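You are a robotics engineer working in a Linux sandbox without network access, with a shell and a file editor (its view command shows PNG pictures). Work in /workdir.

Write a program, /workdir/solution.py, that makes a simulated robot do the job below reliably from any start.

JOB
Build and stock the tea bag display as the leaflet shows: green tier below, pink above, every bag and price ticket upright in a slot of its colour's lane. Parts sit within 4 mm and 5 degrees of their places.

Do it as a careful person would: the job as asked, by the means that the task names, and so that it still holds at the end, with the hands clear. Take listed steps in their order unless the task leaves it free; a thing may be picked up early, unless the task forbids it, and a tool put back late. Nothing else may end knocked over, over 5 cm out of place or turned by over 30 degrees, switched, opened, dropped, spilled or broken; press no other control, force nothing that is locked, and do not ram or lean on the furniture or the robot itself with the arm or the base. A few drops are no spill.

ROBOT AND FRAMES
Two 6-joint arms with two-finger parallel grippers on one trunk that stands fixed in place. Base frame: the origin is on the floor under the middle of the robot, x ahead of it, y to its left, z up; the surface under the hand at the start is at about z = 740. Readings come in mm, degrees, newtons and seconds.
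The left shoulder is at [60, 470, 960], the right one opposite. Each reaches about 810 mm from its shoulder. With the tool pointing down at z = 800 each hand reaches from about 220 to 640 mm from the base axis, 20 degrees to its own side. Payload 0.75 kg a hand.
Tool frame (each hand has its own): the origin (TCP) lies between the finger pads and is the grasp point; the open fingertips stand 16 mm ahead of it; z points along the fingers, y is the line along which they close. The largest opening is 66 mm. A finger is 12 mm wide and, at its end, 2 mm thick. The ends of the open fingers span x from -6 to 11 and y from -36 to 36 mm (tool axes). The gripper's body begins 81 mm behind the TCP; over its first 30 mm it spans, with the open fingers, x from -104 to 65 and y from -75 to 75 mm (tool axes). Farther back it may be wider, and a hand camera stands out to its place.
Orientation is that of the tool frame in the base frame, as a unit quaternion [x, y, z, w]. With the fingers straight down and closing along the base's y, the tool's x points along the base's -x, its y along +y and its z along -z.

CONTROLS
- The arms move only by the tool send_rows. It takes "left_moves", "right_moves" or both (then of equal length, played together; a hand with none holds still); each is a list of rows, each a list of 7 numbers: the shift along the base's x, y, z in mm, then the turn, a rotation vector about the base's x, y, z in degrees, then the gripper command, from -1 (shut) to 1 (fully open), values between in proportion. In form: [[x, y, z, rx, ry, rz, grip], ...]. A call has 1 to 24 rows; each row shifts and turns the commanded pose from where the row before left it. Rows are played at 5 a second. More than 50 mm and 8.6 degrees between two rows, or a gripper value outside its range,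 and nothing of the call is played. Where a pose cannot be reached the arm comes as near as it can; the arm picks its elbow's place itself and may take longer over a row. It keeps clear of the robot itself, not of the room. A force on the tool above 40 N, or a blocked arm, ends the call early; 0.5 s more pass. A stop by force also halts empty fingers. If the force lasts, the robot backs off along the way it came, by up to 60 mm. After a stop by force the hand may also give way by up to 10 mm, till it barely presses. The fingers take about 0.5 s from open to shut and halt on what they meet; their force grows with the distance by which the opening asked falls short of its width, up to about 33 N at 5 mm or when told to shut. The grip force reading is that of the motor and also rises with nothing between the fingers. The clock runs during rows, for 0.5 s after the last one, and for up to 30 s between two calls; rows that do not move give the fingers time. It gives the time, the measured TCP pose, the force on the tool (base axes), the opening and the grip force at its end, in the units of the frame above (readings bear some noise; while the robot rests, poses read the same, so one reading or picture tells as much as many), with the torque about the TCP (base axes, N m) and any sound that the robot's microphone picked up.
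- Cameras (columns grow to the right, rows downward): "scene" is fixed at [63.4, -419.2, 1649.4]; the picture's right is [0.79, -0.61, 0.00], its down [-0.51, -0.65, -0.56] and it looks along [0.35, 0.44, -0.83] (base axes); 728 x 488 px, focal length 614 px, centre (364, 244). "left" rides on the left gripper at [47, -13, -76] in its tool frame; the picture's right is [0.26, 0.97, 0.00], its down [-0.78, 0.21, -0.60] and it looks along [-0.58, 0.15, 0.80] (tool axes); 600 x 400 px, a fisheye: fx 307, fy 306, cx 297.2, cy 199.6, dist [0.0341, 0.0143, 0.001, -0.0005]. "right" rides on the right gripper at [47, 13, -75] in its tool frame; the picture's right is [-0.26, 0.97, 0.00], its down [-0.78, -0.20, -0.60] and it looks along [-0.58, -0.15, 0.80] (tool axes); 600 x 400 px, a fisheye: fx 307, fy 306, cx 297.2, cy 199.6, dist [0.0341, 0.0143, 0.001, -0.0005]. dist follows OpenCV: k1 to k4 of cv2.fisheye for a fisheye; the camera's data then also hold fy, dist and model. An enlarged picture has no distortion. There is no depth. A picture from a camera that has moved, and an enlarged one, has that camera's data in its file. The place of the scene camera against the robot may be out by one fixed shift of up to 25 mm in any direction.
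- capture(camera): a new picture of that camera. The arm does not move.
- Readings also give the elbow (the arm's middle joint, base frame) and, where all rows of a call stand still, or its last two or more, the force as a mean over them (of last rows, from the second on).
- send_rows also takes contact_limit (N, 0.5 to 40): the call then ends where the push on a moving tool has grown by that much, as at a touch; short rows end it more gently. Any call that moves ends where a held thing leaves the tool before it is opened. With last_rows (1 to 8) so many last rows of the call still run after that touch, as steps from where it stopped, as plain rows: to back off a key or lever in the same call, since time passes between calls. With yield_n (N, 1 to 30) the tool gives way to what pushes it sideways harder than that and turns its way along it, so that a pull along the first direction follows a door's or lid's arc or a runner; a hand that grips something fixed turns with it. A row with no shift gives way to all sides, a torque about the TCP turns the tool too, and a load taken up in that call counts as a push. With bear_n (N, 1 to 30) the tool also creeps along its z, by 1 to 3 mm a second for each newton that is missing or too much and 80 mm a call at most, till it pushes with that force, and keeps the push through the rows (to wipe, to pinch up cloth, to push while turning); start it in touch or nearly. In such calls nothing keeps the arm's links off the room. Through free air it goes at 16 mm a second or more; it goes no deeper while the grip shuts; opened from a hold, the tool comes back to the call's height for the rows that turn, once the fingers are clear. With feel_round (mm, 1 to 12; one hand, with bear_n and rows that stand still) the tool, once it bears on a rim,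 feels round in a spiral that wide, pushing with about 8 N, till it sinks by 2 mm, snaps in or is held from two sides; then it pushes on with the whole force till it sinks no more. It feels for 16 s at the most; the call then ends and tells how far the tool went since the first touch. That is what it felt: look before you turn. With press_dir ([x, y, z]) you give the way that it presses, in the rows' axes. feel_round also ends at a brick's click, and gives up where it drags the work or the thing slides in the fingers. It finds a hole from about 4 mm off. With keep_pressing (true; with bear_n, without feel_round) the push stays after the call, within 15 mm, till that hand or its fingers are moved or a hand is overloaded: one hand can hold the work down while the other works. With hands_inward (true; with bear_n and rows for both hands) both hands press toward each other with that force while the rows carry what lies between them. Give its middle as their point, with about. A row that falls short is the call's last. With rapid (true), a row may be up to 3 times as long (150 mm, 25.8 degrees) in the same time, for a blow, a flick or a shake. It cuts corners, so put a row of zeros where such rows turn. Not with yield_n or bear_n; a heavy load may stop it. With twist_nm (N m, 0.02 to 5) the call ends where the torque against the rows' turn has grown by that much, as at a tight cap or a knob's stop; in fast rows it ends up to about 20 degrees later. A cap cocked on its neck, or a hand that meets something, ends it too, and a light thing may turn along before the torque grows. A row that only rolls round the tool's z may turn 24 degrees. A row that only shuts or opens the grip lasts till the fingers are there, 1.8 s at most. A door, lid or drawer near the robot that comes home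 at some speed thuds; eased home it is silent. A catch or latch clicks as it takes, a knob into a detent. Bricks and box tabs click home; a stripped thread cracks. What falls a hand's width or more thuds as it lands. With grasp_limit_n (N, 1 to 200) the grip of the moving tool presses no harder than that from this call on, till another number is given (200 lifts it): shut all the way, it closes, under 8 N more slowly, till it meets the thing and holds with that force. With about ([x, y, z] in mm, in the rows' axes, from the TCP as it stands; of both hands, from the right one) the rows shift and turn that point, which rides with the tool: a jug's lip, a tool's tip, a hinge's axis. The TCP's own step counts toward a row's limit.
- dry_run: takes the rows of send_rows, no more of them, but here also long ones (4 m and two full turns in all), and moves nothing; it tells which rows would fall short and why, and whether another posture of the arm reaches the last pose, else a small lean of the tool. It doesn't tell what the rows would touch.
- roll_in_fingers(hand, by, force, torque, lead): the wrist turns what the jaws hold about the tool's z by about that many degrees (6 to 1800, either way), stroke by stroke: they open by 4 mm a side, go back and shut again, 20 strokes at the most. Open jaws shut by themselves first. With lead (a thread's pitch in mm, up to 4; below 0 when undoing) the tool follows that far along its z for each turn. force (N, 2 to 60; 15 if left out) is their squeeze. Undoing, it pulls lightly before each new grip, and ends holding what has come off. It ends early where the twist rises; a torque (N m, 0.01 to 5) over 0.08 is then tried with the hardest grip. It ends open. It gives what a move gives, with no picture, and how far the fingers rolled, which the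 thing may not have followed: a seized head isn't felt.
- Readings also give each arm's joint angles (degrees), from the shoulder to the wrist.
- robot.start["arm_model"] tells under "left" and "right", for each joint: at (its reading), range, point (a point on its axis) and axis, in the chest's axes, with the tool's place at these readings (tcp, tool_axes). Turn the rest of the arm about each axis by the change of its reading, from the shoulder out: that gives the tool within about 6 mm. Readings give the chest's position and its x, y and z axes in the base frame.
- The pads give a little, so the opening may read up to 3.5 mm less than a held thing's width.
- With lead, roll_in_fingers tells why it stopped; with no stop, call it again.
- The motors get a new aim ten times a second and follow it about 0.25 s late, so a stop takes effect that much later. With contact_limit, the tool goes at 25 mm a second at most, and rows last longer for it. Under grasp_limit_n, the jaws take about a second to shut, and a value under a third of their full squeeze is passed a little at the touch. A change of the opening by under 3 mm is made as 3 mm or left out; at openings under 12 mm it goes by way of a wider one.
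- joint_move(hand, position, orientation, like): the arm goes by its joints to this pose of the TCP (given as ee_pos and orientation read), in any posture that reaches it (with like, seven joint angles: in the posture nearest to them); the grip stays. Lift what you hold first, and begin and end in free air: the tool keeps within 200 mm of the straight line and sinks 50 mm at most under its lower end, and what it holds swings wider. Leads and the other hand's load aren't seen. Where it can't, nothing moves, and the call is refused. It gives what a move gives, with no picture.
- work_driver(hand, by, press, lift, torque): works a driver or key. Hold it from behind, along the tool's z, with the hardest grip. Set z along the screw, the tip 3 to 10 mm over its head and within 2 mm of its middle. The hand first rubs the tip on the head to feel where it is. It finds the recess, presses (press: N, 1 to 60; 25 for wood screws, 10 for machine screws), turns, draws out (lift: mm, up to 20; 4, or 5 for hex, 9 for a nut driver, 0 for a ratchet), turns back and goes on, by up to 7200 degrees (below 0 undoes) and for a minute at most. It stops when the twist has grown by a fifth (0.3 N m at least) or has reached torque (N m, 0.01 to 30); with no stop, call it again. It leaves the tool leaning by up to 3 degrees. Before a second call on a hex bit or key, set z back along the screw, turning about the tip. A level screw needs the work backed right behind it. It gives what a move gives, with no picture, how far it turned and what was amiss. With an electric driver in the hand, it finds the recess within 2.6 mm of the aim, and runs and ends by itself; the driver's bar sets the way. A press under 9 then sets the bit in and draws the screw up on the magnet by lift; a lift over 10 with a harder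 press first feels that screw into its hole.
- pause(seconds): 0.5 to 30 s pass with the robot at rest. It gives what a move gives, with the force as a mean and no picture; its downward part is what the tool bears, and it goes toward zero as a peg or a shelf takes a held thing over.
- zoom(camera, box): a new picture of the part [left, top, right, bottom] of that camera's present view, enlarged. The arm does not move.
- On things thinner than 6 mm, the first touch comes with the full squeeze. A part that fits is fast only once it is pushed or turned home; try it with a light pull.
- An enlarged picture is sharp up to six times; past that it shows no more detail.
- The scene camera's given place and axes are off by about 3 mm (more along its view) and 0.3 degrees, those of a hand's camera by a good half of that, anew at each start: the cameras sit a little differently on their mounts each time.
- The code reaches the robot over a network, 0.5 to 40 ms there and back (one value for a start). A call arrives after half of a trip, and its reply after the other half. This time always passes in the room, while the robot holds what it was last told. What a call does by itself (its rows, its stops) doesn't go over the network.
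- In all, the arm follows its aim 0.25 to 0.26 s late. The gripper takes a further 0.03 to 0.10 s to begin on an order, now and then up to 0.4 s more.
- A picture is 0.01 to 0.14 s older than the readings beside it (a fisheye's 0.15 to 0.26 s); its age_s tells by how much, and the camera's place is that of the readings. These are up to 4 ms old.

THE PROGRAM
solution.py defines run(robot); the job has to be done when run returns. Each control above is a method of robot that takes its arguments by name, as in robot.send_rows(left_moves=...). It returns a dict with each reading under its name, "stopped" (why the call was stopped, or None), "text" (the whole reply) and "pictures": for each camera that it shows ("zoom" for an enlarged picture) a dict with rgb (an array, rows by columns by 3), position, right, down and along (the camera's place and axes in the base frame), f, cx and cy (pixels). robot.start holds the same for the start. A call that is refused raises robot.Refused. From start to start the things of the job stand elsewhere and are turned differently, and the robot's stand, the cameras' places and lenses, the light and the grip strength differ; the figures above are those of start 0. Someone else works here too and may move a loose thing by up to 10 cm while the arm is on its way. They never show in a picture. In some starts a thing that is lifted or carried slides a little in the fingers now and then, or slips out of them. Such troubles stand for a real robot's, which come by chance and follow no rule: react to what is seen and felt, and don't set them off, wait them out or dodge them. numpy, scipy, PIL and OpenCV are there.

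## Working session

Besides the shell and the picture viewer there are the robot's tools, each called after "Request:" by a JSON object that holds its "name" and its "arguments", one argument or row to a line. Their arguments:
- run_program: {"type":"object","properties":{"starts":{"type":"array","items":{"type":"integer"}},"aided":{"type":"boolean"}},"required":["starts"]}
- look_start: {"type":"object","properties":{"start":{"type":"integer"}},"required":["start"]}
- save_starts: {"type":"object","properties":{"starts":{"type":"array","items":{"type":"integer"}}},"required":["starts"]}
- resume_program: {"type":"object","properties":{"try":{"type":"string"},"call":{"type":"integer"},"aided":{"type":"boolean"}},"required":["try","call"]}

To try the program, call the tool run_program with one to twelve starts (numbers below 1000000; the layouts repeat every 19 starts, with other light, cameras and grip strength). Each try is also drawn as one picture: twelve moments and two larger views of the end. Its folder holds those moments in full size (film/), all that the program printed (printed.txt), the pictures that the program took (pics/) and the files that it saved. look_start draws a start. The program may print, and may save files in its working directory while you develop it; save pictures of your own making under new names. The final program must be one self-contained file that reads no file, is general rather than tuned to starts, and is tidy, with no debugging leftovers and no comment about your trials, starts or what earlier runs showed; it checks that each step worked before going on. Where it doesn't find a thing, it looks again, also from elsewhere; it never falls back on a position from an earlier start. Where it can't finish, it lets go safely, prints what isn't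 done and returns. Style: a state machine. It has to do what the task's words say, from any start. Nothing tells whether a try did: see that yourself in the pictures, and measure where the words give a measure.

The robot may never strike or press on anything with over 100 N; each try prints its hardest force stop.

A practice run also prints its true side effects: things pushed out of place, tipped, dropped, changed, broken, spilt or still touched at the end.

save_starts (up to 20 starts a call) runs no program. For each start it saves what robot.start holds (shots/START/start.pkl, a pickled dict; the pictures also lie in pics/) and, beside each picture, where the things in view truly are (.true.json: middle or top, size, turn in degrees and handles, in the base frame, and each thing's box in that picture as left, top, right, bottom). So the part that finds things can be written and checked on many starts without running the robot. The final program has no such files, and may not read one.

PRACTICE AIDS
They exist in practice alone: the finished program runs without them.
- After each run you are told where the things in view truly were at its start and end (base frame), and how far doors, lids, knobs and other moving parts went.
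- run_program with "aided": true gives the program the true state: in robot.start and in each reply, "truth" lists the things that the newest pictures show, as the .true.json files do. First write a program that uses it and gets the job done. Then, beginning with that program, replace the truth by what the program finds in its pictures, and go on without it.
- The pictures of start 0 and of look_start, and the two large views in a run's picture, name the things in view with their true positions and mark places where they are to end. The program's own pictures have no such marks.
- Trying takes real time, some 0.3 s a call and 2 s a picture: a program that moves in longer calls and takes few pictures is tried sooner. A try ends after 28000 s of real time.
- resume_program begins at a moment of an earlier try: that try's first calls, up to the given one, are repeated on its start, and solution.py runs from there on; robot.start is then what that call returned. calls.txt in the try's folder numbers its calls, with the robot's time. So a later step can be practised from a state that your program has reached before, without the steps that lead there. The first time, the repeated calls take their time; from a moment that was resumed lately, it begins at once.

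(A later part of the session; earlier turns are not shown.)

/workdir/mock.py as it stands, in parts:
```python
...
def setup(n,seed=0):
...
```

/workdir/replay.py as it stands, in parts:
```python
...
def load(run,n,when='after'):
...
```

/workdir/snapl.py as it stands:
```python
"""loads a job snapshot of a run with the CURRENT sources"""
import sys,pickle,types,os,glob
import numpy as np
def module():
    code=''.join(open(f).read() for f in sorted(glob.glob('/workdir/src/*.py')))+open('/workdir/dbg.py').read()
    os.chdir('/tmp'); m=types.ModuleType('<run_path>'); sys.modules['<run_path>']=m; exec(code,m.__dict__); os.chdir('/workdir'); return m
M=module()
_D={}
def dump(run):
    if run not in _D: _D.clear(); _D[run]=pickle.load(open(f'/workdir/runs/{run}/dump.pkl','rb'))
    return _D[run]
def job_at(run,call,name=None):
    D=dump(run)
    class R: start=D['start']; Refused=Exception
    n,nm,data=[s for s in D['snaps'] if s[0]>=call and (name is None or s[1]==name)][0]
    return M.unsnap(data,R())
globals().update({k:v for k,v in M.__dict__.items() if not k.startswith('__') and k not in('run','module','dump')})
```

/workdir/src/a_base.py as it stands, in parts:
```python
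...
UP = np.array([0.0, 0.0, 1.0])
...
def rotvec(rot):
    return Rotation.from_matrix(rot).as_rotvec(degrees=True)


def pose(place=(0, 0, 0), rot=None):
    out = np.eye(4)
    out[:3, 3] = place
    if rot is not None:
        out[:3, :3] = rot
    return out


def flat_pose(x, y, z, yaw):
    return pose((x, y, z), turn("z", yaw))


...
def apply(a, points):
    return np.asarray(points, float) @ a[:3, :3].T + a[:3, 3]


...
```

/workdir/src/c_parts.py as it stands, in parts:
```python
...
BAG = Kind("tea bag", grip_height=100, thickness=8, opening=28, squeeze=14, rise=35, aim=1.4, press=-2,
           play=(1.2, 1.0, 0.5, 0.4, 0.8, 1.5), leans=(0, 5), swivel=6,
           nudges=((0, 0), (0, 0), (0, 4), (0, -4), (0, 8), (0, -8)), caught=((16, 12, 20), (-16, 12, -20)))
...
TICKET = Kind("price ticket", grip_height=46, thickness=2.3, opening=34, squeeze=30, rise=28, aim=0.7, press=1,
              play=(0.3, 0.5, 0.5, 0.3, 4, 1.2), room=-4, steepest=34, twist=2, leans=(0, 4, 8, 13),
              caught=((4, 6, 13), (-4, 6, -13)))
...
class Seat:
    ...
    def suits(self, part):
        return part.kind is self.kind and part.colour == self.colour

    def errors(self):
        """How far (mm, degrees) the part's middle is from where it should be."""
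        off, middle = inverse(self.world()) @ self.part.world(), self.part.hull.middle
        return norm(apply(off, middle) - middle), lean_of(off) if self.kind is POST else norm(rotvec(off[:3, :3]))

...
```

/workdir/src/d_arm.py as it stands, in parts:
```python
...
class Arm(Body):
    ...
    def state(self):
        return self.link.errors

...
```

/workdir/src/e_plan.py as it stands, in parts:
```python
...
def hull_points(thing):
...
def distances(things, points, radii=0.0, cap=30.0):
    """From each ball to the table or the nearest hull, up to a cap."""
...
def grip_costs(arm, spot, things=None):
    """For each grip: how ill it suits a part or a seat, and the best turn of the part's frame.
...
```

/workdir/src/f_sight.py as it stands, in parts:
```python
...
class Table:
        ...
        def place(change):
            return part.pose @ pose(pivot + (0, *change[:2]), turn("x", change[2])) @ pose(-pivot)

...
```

```bash
cd /workdir && cat mock.py
```

```text
"""planner-only test: perfect robot, perfect sight"""
from dev import *
import time,traceback
exec(src())
class Bot:
    Refused=Exception
    def __init__(s,st):
        s.start=st; s.p={h:pose(st[h+'_ee_pos'],Rotation.from_quat(st[h+'_orientation']).as_matrix()) for h in HANDS}; s.o={h:66 for h in HANDS}; s.calls=0; s.rows=0
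    def rep(s):
        s.calls+=1; r={'stopped':None}
        for h in HANDS: r[h+'_ee_pos']=s.p[h][:3,3]; r[h+'_orientation']=Rotation.from_matrix(s.p[h][:3,:3]).as_quat(); r[h+'_opening']=s.o[h]; r[h+'_ft_force']=np.zeros(3)
        return r
    def joint_move(s,hand,position,orientation,like): s.p[hand]=pose(position,Rotation.from_quat(orientation).as_matrix()); return s.rep()
    def send_rows(s,**k):
        for h in HANDS:
            rows=k.get(h+'_moves',[]); assert len(rows)<=24; s.rows+=len(rows)
            for r in rows:
                assert norm(r[:3])<=50 and norm(r[3:6])<=8.6; s.p[h]=moved(s.p[h],np.array(r[:6])); s.o[h]=max((r[6]+1)*33,0) if r[6]>-1 else s.job.task.part.kind.thickness
        return s.rep()
Arm._lag=lambda s,q,sd:np.zeros(6)
def look(s,arm):
    s.looks+=1; s.tallies=collections.defaultdict(lambda:np.array([99,99])); return s.tallies
Table.has_moved=lambda *a:False; Table.look=look; Table.looks=0; Table.refit=lambda *a,**k:True; Table.recheck=lambda *a,**k:True
def setup(n,seed=0):
    st=pickle.load(open(f'shots/{n}/start.pkl','rb')); T=json.load(open(f'shots/{n}/pics/000_scene.true.json'))['things']; rng=np.random.default_rng(n+seed)
    bot=Bot(st); job=bot.job=Job(bot); t=job.table
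    fp=lambda x:flat_pose(*x['centre'][:2],740,x['yaw']+90)
    t.green.pose,t.pink.pose=fp(T[0]),fp(T[1])
    for cad,bags in zip(t.stores,(T[2:8],T[8:14])):
        c=np.mean([b['centre'] for b in bags],0); cad.pose=flat_pose(c[0],c[1],740,bags[0]['yaw']+90)
        for seat,b in zip(cad.seats,sorted(bags,key=lambda b:b['centre'][0])): seat.part.colour=b['name'].split('-')[0]
    a,b=np.array(T[14]['centre']),np.array(T[15]['centre']); u=unit(b-a); c=(a+b)/2+np.cross(u,UP)*24
    t.stores[2].pose=flat_pose(c[0],c[1],740,np.degrees(np.arctan2(u[1],u[0])))
    t.stores[3].pose=flat_pose(rng.choice([340,600,600])+T[0]['centre'][0]-535,t.stores[0].place()[1]+135,740,rng.uniform(-35,35))
    for seat,c in zip(t.stores[3].seats,('blue','red','yellow')): seat.part.colour=c
    for x in t.holders+t.parts: x.found=True
    Table.find=lambda s,h:True
    return bot,job
if __name__=='__main__':
  for n in map(int,sys.argv[1:]):
    bot,job=setup(n); t0=time.time(); log=[]; state=job.survey
    try:
        while state:
            if state==job.approach:
                k=job.task; log.append(f"{k.arm.side[0].upper()}{(k.part.colour or 'p')[0]}{'' if k.seat.suits(k.part) else '*'}:{k.grip.tilt}{'' if k.grip.camera_above else 'v'}{'o%d'%k.grip.offset if k.grip.offset else ''}{'L%.0f'%lean_of(k.turns[0]) if lean_of(k.turns[0])>1 else ''}({k.cost:.0f})")
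            last=state; state=state()
    except Trouble as e: log.append(f'!!! {last.__name__} {e}')
    except Exception: traceback.print_exc()
    print(n,len(log),f'{time.time()-t0:.0f}s calls {bot.calls} rows {bot.rows}',job.front.place[:2,3].round(),' '.join(l for l in log if '!' in l or 'L' in l[1:] or '*' in l or float(l[l.index('(')+1:-1])>14),flush=True)
```

```bash
cd /workdir && cat > t_lay.py <<'EOF'
from snapl import *
rows={}
for run in sorted(glob.glob('runs/03[124]*')):
    run=run[5:]; lay=int(run.split('start')[1])%19
    if lay in rows: continue
    job=job_at(run,0,'approach'); t=job.table
    st=sorted(t.stores[:2],key=lambda s:-s.place()[1])+t.stores[2:]
    rows[lay]=np.array([np.r_[h.place()[:2],rotvec(h.pose[:3,:3])[2]] for h in [t.green,t.pink]+st])
pickle.dump(rows,open('layouts.pkl','wb'))
for k in sorted(rows):
    r=rows[k].copy(); r[1:,:2]-=r[0,:2]; print(k,' | '.join('%4d %4d %3d'%tuple(x.round()) for x in r))
EOF
./py t_lay.py
```

```text
0  545   50   2 | -174  -14  -1 |  -71  259   0 | -114 -245   0 | -127 -380 -58 |   49  414  22
1  528  -37   5 | -179    5   0 |  -90  243   4 |  -69 -251   1 |   52 -408  -9 |  -17  404  34
2  540   -8   3 | -177    8   5 |  -93  266  -2 |  -61 -237   2 |  -70 -357   1 |   18  405  21
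3  568  -72   1 | -161   27  -2 |  -64  268   4 |  -79 -230   1 |   42 -397  -8 |  -44  399 -27
4  539  -58  -1 | -159    6  -1 | -103  263  -5 | -115 -223  -2 | -159 -363 -23 | -153  403   1
5  535   48   0 | -156   -1   0 | -107  258  -3 | -113 -233   3 |  -24 -403   6 |  -81  398   9
6  534  -44  -3 | -171   11  -4 |  -10  244   4 |  -58 -258  -3 |   16 -376   5 | -176  369  18
7  541   94  -9 | -187  -13   3 | -115  247  -6 |  -96 -242   0 |  -48 -400   2 |  -93  404  26
8  532    2   0 | -173   -2  -6 |  -73  247   8 |  -99 -244  -6 |  -23 -421   2 | -146  389  26
9  528   71   0 | -162   -1   5 |  -33  234  -3 |  -87 -256   3 |  -70 -429  13 | -148  340   2
10  577  -35   3 | -160   -8   0 |  -79  230   3 |  -91 -263   2 |  -22 -403  66 |  -16  406 -35
11  531   40   5 | -175  -12  -4 |  -92  256  -2 | -123 -249  -2 |  -20 -380  -5 |  -58  385  23
12  530  -55   0 | -166    1   0 | -111  244   8 | -110 -234  -4 | -132 -398  39 |  -18  399   2
13  553    0   3 | -173   -9   1 |  -89  243   3 |  -90 -250   5 | -114 -415  60 |    9  383  39
14  572   65   0 | -162  -12   6 | -117  230   1 | -105 -262   1 |   63 -410  58 |   56  353   3
15  522 -113  -2 | -162    8   2 |  -57  237   0 |  -94 -237  -5 |   47 -393  15 |   51  379   1
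16  524    7   0 | -163   -3   4 |  -56  233  -1 |  -93 -250   5 |   -4 -395 -58 | -176  352   8
17  536   97   0 | -186    4  -2 |  -72  252   1 |  -63 -225  -1 | -144 -350 -27 |  -10  415 -15
18  538  -78  -8 | -182   -4   0 |  -92  294   2 |  -89 -237   1 |  -11 -398  65 |  -49  443   6
```

```bash
cd /workdir && cat > mock2.py <<'EOF'
"""planner-only test on made-up layouts, mixed from the real ones"""
from mock import *
import mock
LAY=pickle.load(open('layouts.pkl','rb'))
def layout(seed):
    rng=np.random.default_rng(seed); pick=lambda:LAY[int(rng.integers(19))]
    g=pick()[0]+(rng.normal(0,4),rng.normal(0,10),0); rows=[g]
    for i in range(1,6):
        L=pick(); rows.append(np.r_[g[:2]+L[i,:2]-L[0,:2]+rng.normal(0,3,2),L[i,2]])
    return rows
def setup2(seed):
    for k in range(100):
        bot,job=setup(seed%19); t=job.table; rows=layout(seed*100+k)
        for h,r in zip(t.holders,rows): h.pose=flat_pose(r[0],r[1],740,r[2])
        ok=all(distances([o for o in t.holders if o is not h],(lambda p:p[p[:,2]>745]+UP*10)(apply(h.pose,hull_points(h)))).min()>12 for h in t.holders)
        if ok: return bot,job,rows
if __name__=='__main__':
  for n in range(int(sys.argv[1]),int(sys.argv[2])):
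    bot,job,rows=setup2(n); t0=time.time(); log=[]; state=job.survey
    try:
        while state:
            if state==job.approach:
                k=job.task; log.append(f"{k.arm.side[0].upper()}{(k.part.colour or 'p')[0]}{k.part.kind.name[-3:]}{'' if k.seat.suits(k.part) else '*'}:{k.grip.tilt}({k.cost:.0f})")
            last=state; state=state()
    except Trouble as e: log.append(f'!!! {last.__name__} {e} '+' | '.join('%d %d %d'%tuple(r) for r in rows))
    except Exception: traceback.print_exc()
    print(n,len(log),f'{time.time()-t0:.0f}s',' '.join(l for l in log if '!' in l or float(l[l.index('(')+1:-1])>20),flush=True)
EOF
(OMP_NUM_THREADS=1 timeout 560 ./py mock2.py 0 40 > m1.txt 2>&1 &) ; OMP_NUM_THREADS=1 timeout 560 ./py mock2.py 40 80 > m2.txt 2>&1; cat m1.txt m2.txt | cut -c1-220
```

```text
0 22 41s 
1 24 49s 
2 22 41s 
3 24 47s 
4 26 50s 
5 25 52s 
6 23 41s 
7 23 40s 
8 24 42s 
9 23 42s 
10 23 40s 
11 23 42s 
40 22 40s 
41 23 50s 
42 22 44s 
43 22 40s 
44 22 46s 
45 22 38s 
46 23 42s 
47 22 41s 
48 22 39s 
49 21 32s Rgier:28(25) Lrbag:0(inf) !!! approach the red tea bag or its place is out of reach 576 -37 3 | 415 -28 2 | 548 193 -3 | 496 -269 1 | 447 -415 -58 | 589 371 20
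50 22 39s 
51 22 36s 
52 23 40s 
```

```bash
cd /workdir && (OMP_NUM_THREADS=1 nohup ./py mock2.py 100 150 > m1.txt 2>&1 &) ; (OMP_NUM_THREADS=1 nohup ./py mock2.py 150 200 > m2.txt 2>&1 &); sleep 570; cat m1.txt m2.txt | grep -c . ; grep -h "(" m1.txt m2.txt | cut -c1-220
```

```text
25
```

```bash
cd /workdir && cat src/b_vision.py | sed -n 1,140p
```

```text
# ---------------------------------------------------------------- pictures

# Each material covers a short stretch of the (r, g) chromaticity plane.
HUES = {
    "pink": ((0.385, 0.285), (0.505, 0.210)),
    "green": ((0.336, 0.385), (0.335, 0.460)),
    "red": ((0.540, 0.235), (0.700, 0.160)),
    "yellow": ((0.425, 0.405), (0.550, 0.390)),
    "blue": ((0.250, 0.315), (0.150, 0.300)),
    "brown": ((0.415, 0.324), (0.480, 0.316)),
    "white": ((0.325, 0.328), (0.360, 0.338)),
}
MATERIALS = list(HUES) + ["black", "hidden"]
BLACK, HIDDEN = MATERIALS.index("black"), MATERIALS.index("hidden")
WHITE, BROWN = MATERIALS.index("white"), MATERIALS.index("brown")


def hue_table():
    grid = np.stack(np.meshgrid(*[np.arange(256) / 320] * 2, indexing="ij"), -1)
    far = []
    for a, b in HUES.values():
        a, along = np.array(a), np.subtract(b, a)
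        t = np.clip((grid - a) @ along / (along @ along), 0, 1)
        far.append((((grid - a - t[..., None] * along) * (1, 1.5)) ** 2).sum(-1))
    far = np.stack(far, -1)
    weight = np.exp(-(far - far.min(-1, keepdims=True)) / (2 * 0.022 ** 2))
    return (weight / weight.sum(-1, keepdims=True)).astype(np.float32)


HUE_TABLE = hue_table()


def white_balance(rgb):
    """Channel gains that make the room's grey surfaces neutral."""
    x = cv2.blur(rgb.astype(np.float32), (5, 5))[::3, ::3].reshape(-1, 3)
    x = x[(x.min(1) > 40) & (x.max(1) < 240)]
    cast, centre = np.log(x[:, [0, 2]] / x[:, [1]]), np.zeros(2)
    for reach in (0.25, 0.15, 0.1, 0.06, 0.06):
        near = cast[np.linalg.norm(cast - centre, axis=1) < reach]
        if len(near):
            centre = np.median(near, 0)
    return np.exp([-centre[0], 0, -centre[1]]).astype(np.float32)


def camera_pose(picture):
    axes = np.column_stack([picture[k] for k in ("right", "down", "along")])
    return pose(picture["position"], Rotation.from_matrix(axes).as_matrix())


class View:
    """One picture, taken by a camera that rides on the body `mount` at `local`."""

    def __init__(self, picture, gains, mount, local):
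        self.mount, self.local = mount, local
        self.focal = np.array([picture["f"], picture.get("fy", picture["f"])])
        self.centre = np.array([picture["cx"], picture["cy"]]) - 0.5
        self.dist = picture["dist"] if picture.get("model") == "fisheye" else None
        self.image = cv2.GaussianBlur(picture["rgb"].astype(np.float32) * gains, (0, 0), 0.7)
        self.size = np.array(self.image.shape[1::-1])
        total = self.image.sum(2) + 1e-3
        index = np.clip(self.image[..., :2] / total[..., None] * 320 + 0.5, 0, 255).astype(int)
        share = HUE_TABLE[index[..., 0], index[..., 1]]
        browns = total[share[..., BROWN] > 0.6]
        self.light = float(np.median(browns)) if len(browns) > 500 else float(np.mean(total)) * 0.7
        bright = np.clip((total / self.light - 0.85) / 0.35, 0, 1)
        lit = np.clip((total / self.light - 0.15) / 0.15, 0, 1)
        share *= lit[..., None]
        black = share[..., WHITE] * (1 - bright) + 1 - lit
        share[..., WHITE] *= bright
        self.share = np.dstack([share, black])

    def pose(self):
        return self.mount.world() @ self.local

    def pixels(self, points):
        """Pixels of points given in the camera's frame."""
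        if self.dist is None:
            flat = points[..., :2] / np.maximum(points[..., 2:], 1e-3)
        else:
            side = np.linalg.norm(points[..., :2], axis=-1, keepdims=True) + 1e-9
            angle = np.arctan2(side, points[..., 2:])
            flat = points[..., :2] / side * self._bend(angle)
        return flat * self.focal + self.centre

    def _bend(self, angle):
        return angle * np.polyval([*self.dist[::-1], 1], angle ** 2)

    def project(self, points):
        return self.pixels(apply(inverse(self.pose()), points))

    def rays(self, pixels):
        """Unit directions, in base axes, through pixels."""
        flat = (np.asarray(pixels, float) - self.centre) / self.focal
        side = np.linalg.norm(flat, axis=-1, keepdims=True) + 1e-9
        angle = np.arctan(side)
        if self.dist is not None:
            for _ in range(6):
                angle = angle * side / self._bend(angle)
        return np.concatenate([flat / side * np.sin(angle), np.cos(angle)], -1) @ self.pose()[:3, :3].T

    def on_level(self, pixels, height):
        rays, eye = self.rays(pixels), self.pose()[:3, 3]
        return eye + rays * ((height - eye[2]) / np.minimum(rays[..., 2:], -1e-3))

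    def holds(self, pixels, margin=2):
        return ((pixels > margin) & (pixels < self.size - 1 - margin)).all(-1)

    def may_show(self, body):
        to_body = apply(body.world(), body.shape.middle) - self.pose()[:3, 3]
        middle, corner = self.rays([self.size / 2, (0, 0)])
        half_view = np.arccos(middle @ corner) + np.arcsin(min(body.shape.radius / norm(to_body), 1))
        return np.arccos(middle @ unit(to_body)) < half_view

    def share_at(self, pixels, material):
        """How much each pixel looks like its material (nothing outside the picture)."""
        at = np.clip(np.rint(pixels), 0, self.size - 1).astype(int)
        return self.share[at[..., 1], at[..., 0], material] * self.holds(pixels, 0)


# ---------------------------------------------------------------- solids

class Shape:
    """A rigid shape of boxes and of cylinders along its z, each of one material.

    A primitive whose `sharp` is False hides what is behind it but offers no edges.
    """

    def __init__(self, spacing=2.0):
        self.spacing = spacing
        self.boxes, self.cylinders, self._rims = [], [], []

    def box(self, xs, ys, zs, material, sharp=True):
        low, high = np.sort(np.array([xs, ys, zs], float), axis=1).T
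        material = MATERIALS.index(material)
        self.boxes.append((*low, *high, material))
        for axis in range(3 if sharp else 0):
            a, b = np.eye(3)[[(axis + 1) % 3, (axis + 2) % 3]]
            along = np.eye(3)[axis]
```

```bash
cd /workdir && sed -n 140,470p src/b_vision.py; sed -n 30,80p src/a_base.py
```

```text
            along = np.eye(3)[axis]
            for first in (a, -a):
                for second in (b, -b):
                    edge = (low + high) / 2 + (first + second) * (high - low) / 2
                    points = edge + self._marks(high[axis] - low[axis])[:, None] * along
                    self._rim(points, first, second, material)
        return self

    def cylinder(self, x, y, radius, zs, material, sharp=True):
        material = MATERIALS.index(material)
        self.cylinders.append((x, y, radius, *zs, material, sharp))
        if sharp:
            angle = np.linspace(0, 2 * np.pi, int(2 * np.pi * radius / self.spacing), endpoint=False)
            out = np.column_stack([np.cos(angle), np.sin(angle), 0 * angle])
            for z, face in zip(zs, (-UP, UP)):
                self._rim(out * radius + (x, y, z), out, face, material)
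        return self

    def _marks(self, length):
        count = int(round((length - 2) / self.spacing))
        return (np.arange(count) - (count - 1) / 2) * self.spacing

    def _rim(self, points, first, second, material):
        faces = [np.broadcast_to(f, points.shape) for f in (first, second)]
        self._rims.append(np.column_stack([points, *faces, np.full(len(points), material)]))

    def done(self):
        self.boxes = np.array(self.boxes).reshape(-1, 7)
        self.cylinders = np.array(self.cylinders, float).reshape(-1, 7)
        self.rims = np.concatenate(self._rims + [np.zeros((0, 10))])
        c = self.cylinders
        self.lows = np.vstack([self.boxes[:, :3], np.column_stack([c[:, :2] - c[:, 2:3], c[:, 3]])])
        self.highs = np.vstack([self.boxes[:, 3:6], np.column_stack([c[:, :2] + c[:, 2:3], c[:, 4]])])
        self.low, self.high = self.lows.min(0), self.highs.max(0)
        self.middle, self.radius = (self.low + self.high) / 2, norm(self.high - self.low) / 2
        self.materials = np.r_[self.boxes[:, 6], c[:, 5]].astype(int)
        return self

    def outline(self, eye):
        """Points, tangents, outward directions and materials of the outlines seen from eye."""
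        points, first, second = self.rims[:, :3], self.rims[:, 3:6], self.rims[:, 6:9]
        keep = ((points - eye) * first).sum(1) * ((points - eye) * second).sum(1) < 0
        found = [np.column_stack([points, np.cross(first, second), first + second, self.rims[:, 9]])[keep]]
        for x, y, radius, z0, z1, material, sharp in self.cylinders:
            away = np.hypot(eye[0] - x, eye[1] - y)
            heights = self._marks(z1 - z0) + (z0 + z1) / 2
            for sign in (1, -1) if sharp and away > radius else ():
                angle = np.arctan2(eye[1] - y, eye[0] - x) + sign * np.arccos(radius / away)
                out = np.array([np.cos(angle), np.sin(angle), 0])
                line = np.tile([*(out * radius + (x, y, 0)), *UP, *out, material], (len(heights), 1))
                line[:, 2] = heights
                found.append(line)
        return np.concatenate(found)

    def cast(self, eye, rays):
        """Distance to, and material of, the first hit of each ray (in the shape's frame)."""
        safe = np.where(np.abs(rays) < 1e-9, 1e-9, rays)[:, None]
        a, b = (self.lows - eye) / safe, (self.highs - eye) / safe
        enter, leave = np.minimum(a, b).max(2), np.maximum(a, b).min(2)
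        if len(self.cylinders):
            n = len(self.boxes)
            off = eye[:2] - self.cylinders[:, :2]
            flat = (rays[:, :2] ** 2).sum(1)[:, None] + 1e-12
            half = rays[:, :2] @ off.T
            root = half ** 2 - flat * ((off ** 2).sum(1) - self.cylinders[:, 2] ** 2)
            width = np.sqrt(np.maximum(root, 0))
            enter[:, n:] = np.maximum(enter[:, n:], (-half - width) / flat)
            leave[:, n:] = np.where(root > 0, np.minimum(leave[:, n:], (-half + width) / flat), -1)
        enter = np.where((enter < leave) & (enter > 0), enter, np.inf)
        return enter.min(1), self.materials[enter.argmin(1)]


class Body:
    """Something with an uncertain pose: a part, a hand or a camera. It may ride on a parent."""

    unknowns = 6

    def __init__(self, name, shape, place, parent=None):
        self.name, self.shape, self.pose, self.parent = name, shape, place, parent
        self.columns, self.found = None, True

    def world(self):
        return self.pose if self.parent is None else self.parent.world() @ self.pose

    def place(self):
        return self.world()[:3, 3]

    def follows(self, other):
        return self is other or (self.parent is not None and self.parent.follows(other))

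    def state(self):
        return self.pose

    def set_state(self, state, step):
        self.pose = state @ pose(step[:3], from_rotvec(step[3:]))

    def own_twists(self):
        """The motion (speed of the base's origin, spin) that each unknown causes."""
        world = self.world()
        axes = np.radians(world[:3, :3].T)
        return np.block([[world[:3, :3].T, np.zeros((3, 3))], [np.cross(world[:3, 3], axes), axes]]).T

    def twists(self, width):
        out = np.zeros((6, width)) if self.parent is None else self.parent.twists(width)
        out[:, self.columns] = self.own_twists()
        return out


def cast(bodies, eye, rays):
    """Distance, material and index of the body that each ray meets first."""
    depth = np.full(len(rays), np.inf)
    material, owner = np.full(len(rays), BROWN), np.full(len(rays), -1)
    for index, body in enumerate(bodies):
        world = body.world()
        to_middle = apply(world, body.shape.middle) - eye
        near = np.flatnonzero(to_middle @ to_middle - (rays @ to_middle) ** 2 < body.shape.radius ** 2)
        if len(near):
            hit, met = body.shape.cast(apply(inverse(world), eye), rays[near] @ world[:3, :3])
            first = hit < depth[near]
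            depth[near[first]], material[near[first]], owner[near[first]] = hit[first], met[first], index
    return depth, material, owner


# ---------------------------------------------------------------- fitting shapes to pictures

class Edges:
    """The colour edges that one body should show in one view, and where they were found."""

    def __init__(self, view, body, bodies, spacing=4.0):
        self.view, self.body = view, body
        world, eye = body.world(), view.pose()[:3, 3]
        line = body.shape.outline(apply(inverse(world), eye))
        points = apply(world, line[:, :3])
        at = view.project(points)
        along = view.project(points + line[:, 3:6] @ world[:3, :3].T * 0.5) - at
        out = view.project(points + line[:, 6:9] @ world[:3, :3].T * 0.5) - at
        length = np.linalg.norm(along, axis=1) + 1e-9
        normal = along[:, ::-1] * (1, -1) / length[:, None]
        normal *= np.sign((normal * out).sum(1))[:, None]
        cover = np.cumsum(np.minimum(length * 2 * body.shape.spacing, spacing)) // spacing
        keep = np.flatnonzero(view.holds(at, 5) & (np.diff(cover, prepend=-1) > 0))
        sides = np.concatenate([at[keep] + normal[keep] * offset for offset in (-1.5, 2.5, 0.2)])
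        depth, met, _ = (x.reshape(3, -1) for x in cast(bodies, eye, view.rays(sides)))
        material, far = line[keep, 9].astype(int), np.linalg.norm(points[keep] - eye, axis=1)
        seen = (met[0] == material) & (met[1] != material) & (met[1] < BLACK) & (depth[2] > far - 4)
        keep = keep[seen]
        self.points, self.normal, self.material = line[keep, :3], normal[keep], material[seen]
        self.scale = view.focal[0] / float(np.median(far[seen])) if len(keep) else 1.0
        self.found = np.zeros((len(keep), 2))
        self.weight = np.zeros(len(keep))

    def predicted(self):
        return self.view.project(apply(self.body.world(), self.points))

    def contrast(self, at):
        """How clearly the material ends at the pixels `at`, going outward."""
        return (self.view.share_at(at - self.normal * 2, self.material)
                - self.view.share_at(at + self.normal * 2, self.material))

    def search(self, millimetres):
        self.reach = reach = int(np.clip(millimetres * self.scale, 3, 40))
        steps = np.arange(-reach, reach + 1)
        at = self.predicted() + steps[:, None, None] * self.normal
        score = self.contrast(at) * (1 - 0.5 * (steps[:, None] / reach) ** 2)
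        best = score.argmax(0)
        rough = at[best, np.arange(len(best))]
        fine = np.arange(-3.5, 3.6, 0.5)
        grid = (rough + fine[:, None, None] * self.normal).astype(np.float32)
        colours = cv2.remap(self.view.image, grid[..., 0], grid[..., 1], cv2.INTER_LINEAR,
                            borderMode=cv2.BORDER_REPLICATE)
        slope = np.maximum((np.diff(colours, axis=0) * (colours[-2] - colours[1])).sum(2), 0)
        slope = np.maximum(slope - 0.4 * slope.max(0), 0) + 1e-9
        self.found = rough + ((slope * (fine[1:, None] - 0.25)).sum(0) / slope.sum(0))[:, None] * self.normal
        clear = self.view.share_at(rough + self.normal * 3.5, BLACK) < 0.6
        self.weight = (self.contrast(rough) > 0.4) * clear * 1.0

    def misses(self):
        return ((self.predicted() - self.found) * self.normal).sum(1)

    def normal_equations(self, tightness):
        """Information about, and pull on, the body's motion against the camera."""
        points = apply(self.body.world(), self.points)
        at = self.view.project(points + np.vstack([np.zeros(3), np.eye(3) * 0.01])[:, None])
        misses = ((at[0] - self.found) * self.normal).sum(1)
        slope = ((at[1:] - at[0]) * self.normal).sum(2).T / 0.01
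        slope = np.hstack([slope, np.cross(points, slope)])
        weight = self.weight / (1 + (misses / (self.reach * tightness)) ** 2) ** 2 / (1.2 + (0.5 * self.scale) ** 2)
        return slope.T @ (slope * weight[:, None]), slope.T @ (weight * misses)

    def tally(self):
        """How many points agree with the picture, of those that nothing dark hides."""
        good = (np.abs(self.misses()) < max(1.5, 0.6 * self.scale)) & (self.weight > 0)
        at = self.predicted()
        dark = np.maximum(*(self.view.share_at(at + self.normal * side, BLACK) for side in (-2, 3.5))) > 0.6
        return np.array([good.sum(), (good | ~dark).sum()])


class Belief:
    """The poses of all bodies and their joint covariance (mm, degrees): an iterated Kalman filter."""

    def __init__(self):
        self.bodies, self.cov = [], np.zeros((0, 0))

    def add(self, body, spread):
        body.columns = np.arange(body.unknowns) + len(self.cov)
        self.cov = np.pad(self.cov, (0, body.unknowns))
        self.bodies.append(body)
        self.loosen(body, spread)
        return body

    def loosen(self, body, spread, pivot=None):
        """Adds doubt along and about the body's own axes; the turns are about the pivot."""
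        root = np.diag(np.asarray(spread, float))
        if pivot is not None:
            root[:3, 3:] = np.cross(pivot, np.radians(root[3:, 3:])).T
        self.cov[np.ix_(body.columns, body.columns)] += root @ root.T

    def fade(self, body, keep):
        self.cov[body.columns] *= keep
        self.cov[:, body.columns] *= keep

    def put(self, body, place, parent, spread, pivot=None):
        body.pose, body.parent = place, parent
        self.fade(body, 0.0)
        self.loosen(body, spread, pivot)

    def doubt(self, body, against, point):
        """Spread (mm, base axes) of a point that rides on one body, as seen from another."""
        twists = body.twists(len(self.cov)) - against.twists(len(self.cov))
        slope = twists[:3] + np.cross(twists[3:].T, point).T
        return np.sqrt(np.diag(slope @ self.cov @ slope.T))

    def solids(self):
        return [b for b in self.bodies if b.shape is not None and b.found]

    def snapshot(self):
        return [(b.state(), b.parent) for b in self.bodies], self.cov.copy()

    def restore(self, snapshot):
        states, cov = snapshot
        self.cov = cov.copy()
        for body, (state, parent) in zip(self.bodies, states):
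            body.parent = parent
            body.set_state(state, np.zeros(body.unknowns))

    def fit(self, views, targets, reaches=(4, 2, 1), first_guess=None):
        """Lays the targets onto their edges in the views; returns each target's tally."""
        origins, width = [b.state() for b in self.bodies], len(self.cov)
        state = np.zeros(width) if first_guess is None else first_guess
        for reach in reaches:
            self._set(origins, state)
            self.edges = [Edges(view, body, self.solids()) for view in views for body in targets
                          if view.may_show(body)]
            self.edges = [e for e in self.edges if len(e.points)]
            for edges in self.edges:
                edges.search(reach)
            for tightness in (0.6, 0.4, 0.3):
                information, pull = np.zeros((width, width)), np.zeros(width)
                for edges in self.edges:
                    twists = edges.body.twists(width) - edges.view.mount.twists(width)
                    square, slope = edges.normal_equations(tightness)
                    information += twists.T @ square @ twists
                    pull += twists.T @ slope
                used = np.flatnonzero(information.any(0))
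                information = information[np.ix_(used, used)]
                gain = self.cov[:, used] @ np.linalg.inv(np.eye(len(used)) + information @ self.cov[np.ix_(used, used)])
                state = gain @ (information @ state[used] - pull[used])
                self._set(origins, state)
        self.cov = self.cov - gain @ information @ self.cov[used]
        self.cov = (self.cov + self.cov.T) / 2
        return {b: sum((e.tally() for e in self.edges if e.body is b), np.zeros(2, int)) for b in targets}

    def _set(self, origins, state):
        for body, origin in zip(self.bodies, origins):
            body.set_state(origin, state[body.columns])

    def swing(self, view, targets, degrees):
        """A first guess for `fit`: the turn of the view's mount that lays the most edges in place."""
        edges = [e for e in (Edges(view, body, self.solids(), 9.0) for body in targets) if len(e.points)]
        camera, step = view.pose(), np.degrees(3 / view.focal[0])
        swings = np.arange(-int(degrees / step), int(degrees / step) + 1) * step
        pans = np.stack(np.meshgrid(swings, swings), -1).reshape(-1, 2)
        best, best_turn = 0.0, np.eye(3)
        for roll in np.arange(-int(degrees / 1.5), int(degrees / 1.5) + 1) * 1.5:
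            turns = from_rotvec(np.column_stack([pans, np.full(len(pans), roll)]))
            score = np.zeros(len(pans))
            for e in edges:
                score += e.contrast(view.pixels(apply(inverse(camera) @ e.body.world(), e.points) @ turns)).sum(1)
            if score.max() > best:
                best, best_turn = score.max(), turns[score.argmax()]
        change = view.local @ pose(rot=best_turn) @ inverse(view.local)
        guess = np.zeros(len(self.cov))
        guess[view.mount.columns] = np.r_[change[:3, 3], rotvec(change[:3, :3])]
        return guess


def candidates(views, marks, area, yaws, count=4, step=4.0):
    """Poses on the table where the views show the marks' materials, the best first.

    A mark is (x, y, z, materials, weight); area is (x from, x to, y from, y to).
    """
    border = int(max(np.hypot(m[0], m[1]) for m in marks) / step) + 2
    xs, ys = (np.arange(area[i] - border * step, area[i + 1] + border * step, step) for i in (0, 2))
    grid = np.stack(np.meshgrid(xs, ys, [TABLE_Z], indexing="ij"), -1)[:, :, 0]
    maps = {}
    for z, materials in {m[2:4] for m in marks}:
        shown, open_to_view = 0, 1e-3
        for view in views:
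            at = view.project(grid + UP * z)
            shown = shown + sum(view.share_at(at, MATERIALS.index(m)) for m in materials)
            open_to_view = open_to_view + view.holds(at, 0) - view.share_at(at, BLACK)
        maps[z, materials] = shown / np.maximum(open_to_view, 0.7)
    rows, columns = len(xs) - 2 * border, len(ys) - 2 * border
    scores = np.zeros((len(yaws), rows, columns), np.float32)
    for score, yaw in zip(scores, yaws):
        rot = turn("z", yaw)[:2, :2]
        for x, y, z, materials, weight in marks:
            i, j = np.rint(rot @ (x, y) / step).astype(int) + border
            score += weight * maps[z, materials][i:i + rows, j:j + columns]
    scores /= sum(max(m[4], 0) for m in marks)
    found = []
    for _ in range(count):
        k, i, j = np.unravel_index(scores.argmax(), scores.shape)
        found.append((float(scores[k, i, j]), flat_pose(xs[i + border], ys[j + border], TABLE_Z, yaws[k])))
        scores[:, max(i - 4, 0):i + 5, max(j - 4, 0):j + 5] = -1
    return found
def rotvec(rot):
    return Rotation.from_matrix(rot).as_rotvec(degrees=True)


def pose(place=(0, 0, 0), rot=None):
    out = np.eye(4)
    out[:3, 3] = place
    if rot is not None:
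        out[:3, :3] = rot
    return out


def flat_pose(x, y, z, yaw):
    return pose((x, y, z), turn("z", yaw))


def inverse(a):
    return pose(-a[:3, :3].T @ a[:3, 3], a[:3, :3].T)


def apply(a, points):
    return np.asarray(points, float) @ a[:3, :3].T + a[:3, 3]


def shifted(a, by):
    return pose(a[:3, 3] + np.asarray(by, float), a[:3, :3])


def gap(a, b):
    """Shift (mm) and turn (degrees) that lead from pose a to pose b, in base axes."""
    return np.r_[b[:3, 3] - a[:3, 3], rotvec(b[:3, :3] @ a[:3, :3].T)]


def moved(a, step):
    return pose(a[:3, 3] + step[:3], from_rotvec(step[3:]) @ a[:3, :3])


def yaw_of(a):
    return float(np.degrees(np.arctan2(a[1, 0] - a[0, 1], a[0, 0] + a[1, 1])))


def lean_of(a):
    return float(np.degrees(np.arccos(np.clip(a[2, 2], -1, 1))))


def norm(v):
    return float(np.linalg.norm(v))


def unit(v):
    return np.asarray(v, float) / norm(v)
```

```bash
cd /workdir && sleep 560; cat m1.txt m2.txt | grep -c . ; grep -h "(\|!" m1.txt m2.txt | cut -c1-220
```

```text
53
113 23 39s Rgier:22(25)
117 23 35s Lpier:22(21) Rgier:28(25) Rpier:22(21)
123 21 36s Lrbag:0(inf) !!! approach the red tea bag or its place is out of reach 570 -63 0 | 413 -57 0 | 564 177 3 | 513 -299 1 | 450 -478 59 | 421 275 1
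169 22 35s Rgier:28(25)
174 23 41s Rpier:22(21) Rpier:22(21)
```

```bash
cd /workdir && cat > t_reach.py <<'EOF'
from snapl import *
job=job_at('034_start160',0,'approach'); t=job.table; arm=job.arms[0]; arm.link.errors[:]=0
def reach(part,y,z,kind=None):
    part.parent=None; k0=part.kind; part.kind=kind or k0; lo,hi=500,800
    while hi-lo>2:
        x=(lo+hi)/2; part.pose=flat_pose(x,y,z,0)
        if np.isfinite(grip_costs(arm,part)[0]).any(): lo=x
        else: hi=x
    part.kind=k0
    return int(lo)
bag=t.parts[0]; post=t.parts[12]; tk=t.parts[16]
print(arm.link.shoulder,[j.start if 0 else None for j in ()])
for y in (120,160,200,240,300,360,420,480,540):
    print(y,'bag',[reach(bag,y,746,replace(BAG,leans=l)) for l in((0,),(5,),(10,),(15,))],'post',reach(post,y,748),'ticket',[reach(tk,y,746,replace(TICKET,leans=l)) for l in((0,),(13,),(20,))])
EOF
./py t_reach.py; grep -n "def stance" -B3 -A22 src/c_parts.py | head -50;  cat m1.txt m2.txt | grep -c . ; grep -h "!" m1.txt m2.txt | cut -c1-220
```

```text
[ 60.  470.1 959.9] []
120 bag [624, 644, 664, 682] post 719 ticket [605, 652, 675]
160 bag [635, 655, 675, 695] post 739 ticket [621, 667, 691]
200 bag [645, 665, 685, 705] post 754 ticket [633, 680, 703]
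240 bag [652, 672, 692, 712] post 768 ticket [644, 691, 715]
300 bag [657, 676, 698, 720] post 787 ticket [652, 702, 728]
360 bag [655, 676, 699, 723] post 798 ticket [657, 708, 736]
420 bag [650, 674, 700, 726] post 798 ticket [657, 710, 740]
480 bag [646, 673, 699, 726] post 798 ticket [655, 712, 741]
540 bag [642, 668, 695, 722] post 798 ticket [652, 707, 737]
66-    def opening(self):
67-        return self.kind.opening if self.seat is None else self.seat.opening
68-
69:    def stance(self):
70-        """The pose in which it is picked up: the fingers set a ticket upright in its slot."""
71-        if self.seat is None or self.kind is not TICKET:
72-            return self.world()
73-        lean, pivot = rotvec((inverse(self.seat.world()) @ self.world())[:3, :3])[1], UP * self.seat.depth / 2
74-        return self.world() @ pose(pivot, turn("y", -lean)) @ pose(-pivot)
75-
76-    def family(self):
77-        return [self] + [t for seat in self.seats if seat.part for t in seat.part.family()]
78-
79-    def all_marks(self):
80-        """The colours to look for, with what stands on it; a tier on top hides all else."""
81-        parts = [seat for seat in self.seats if seat.part]
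82-        for seat in parts:
83-            if seat.kind is TIER:
84-                return [(x, y, z + STOREY, *rest) for x, y, z, *rest in seat.part.all_marks()]
85-        return self.marks + [mark for seat in parts for mark in part_marks(seat.kind, *seat.place[:3, 3])]
86-
87-    def set_found(self, found):
88-        for member in self.family():
89-            member.found = found
90-
91-    def root(self):
54
123 21 36s Lrbag:0(inf) !!! approach the red tea bag or its place is out of reach 570 -63 0 | 413 -57 0 | 564 177 3 | 513 -299 1 | 450 -478 59 | 421 275 1
```

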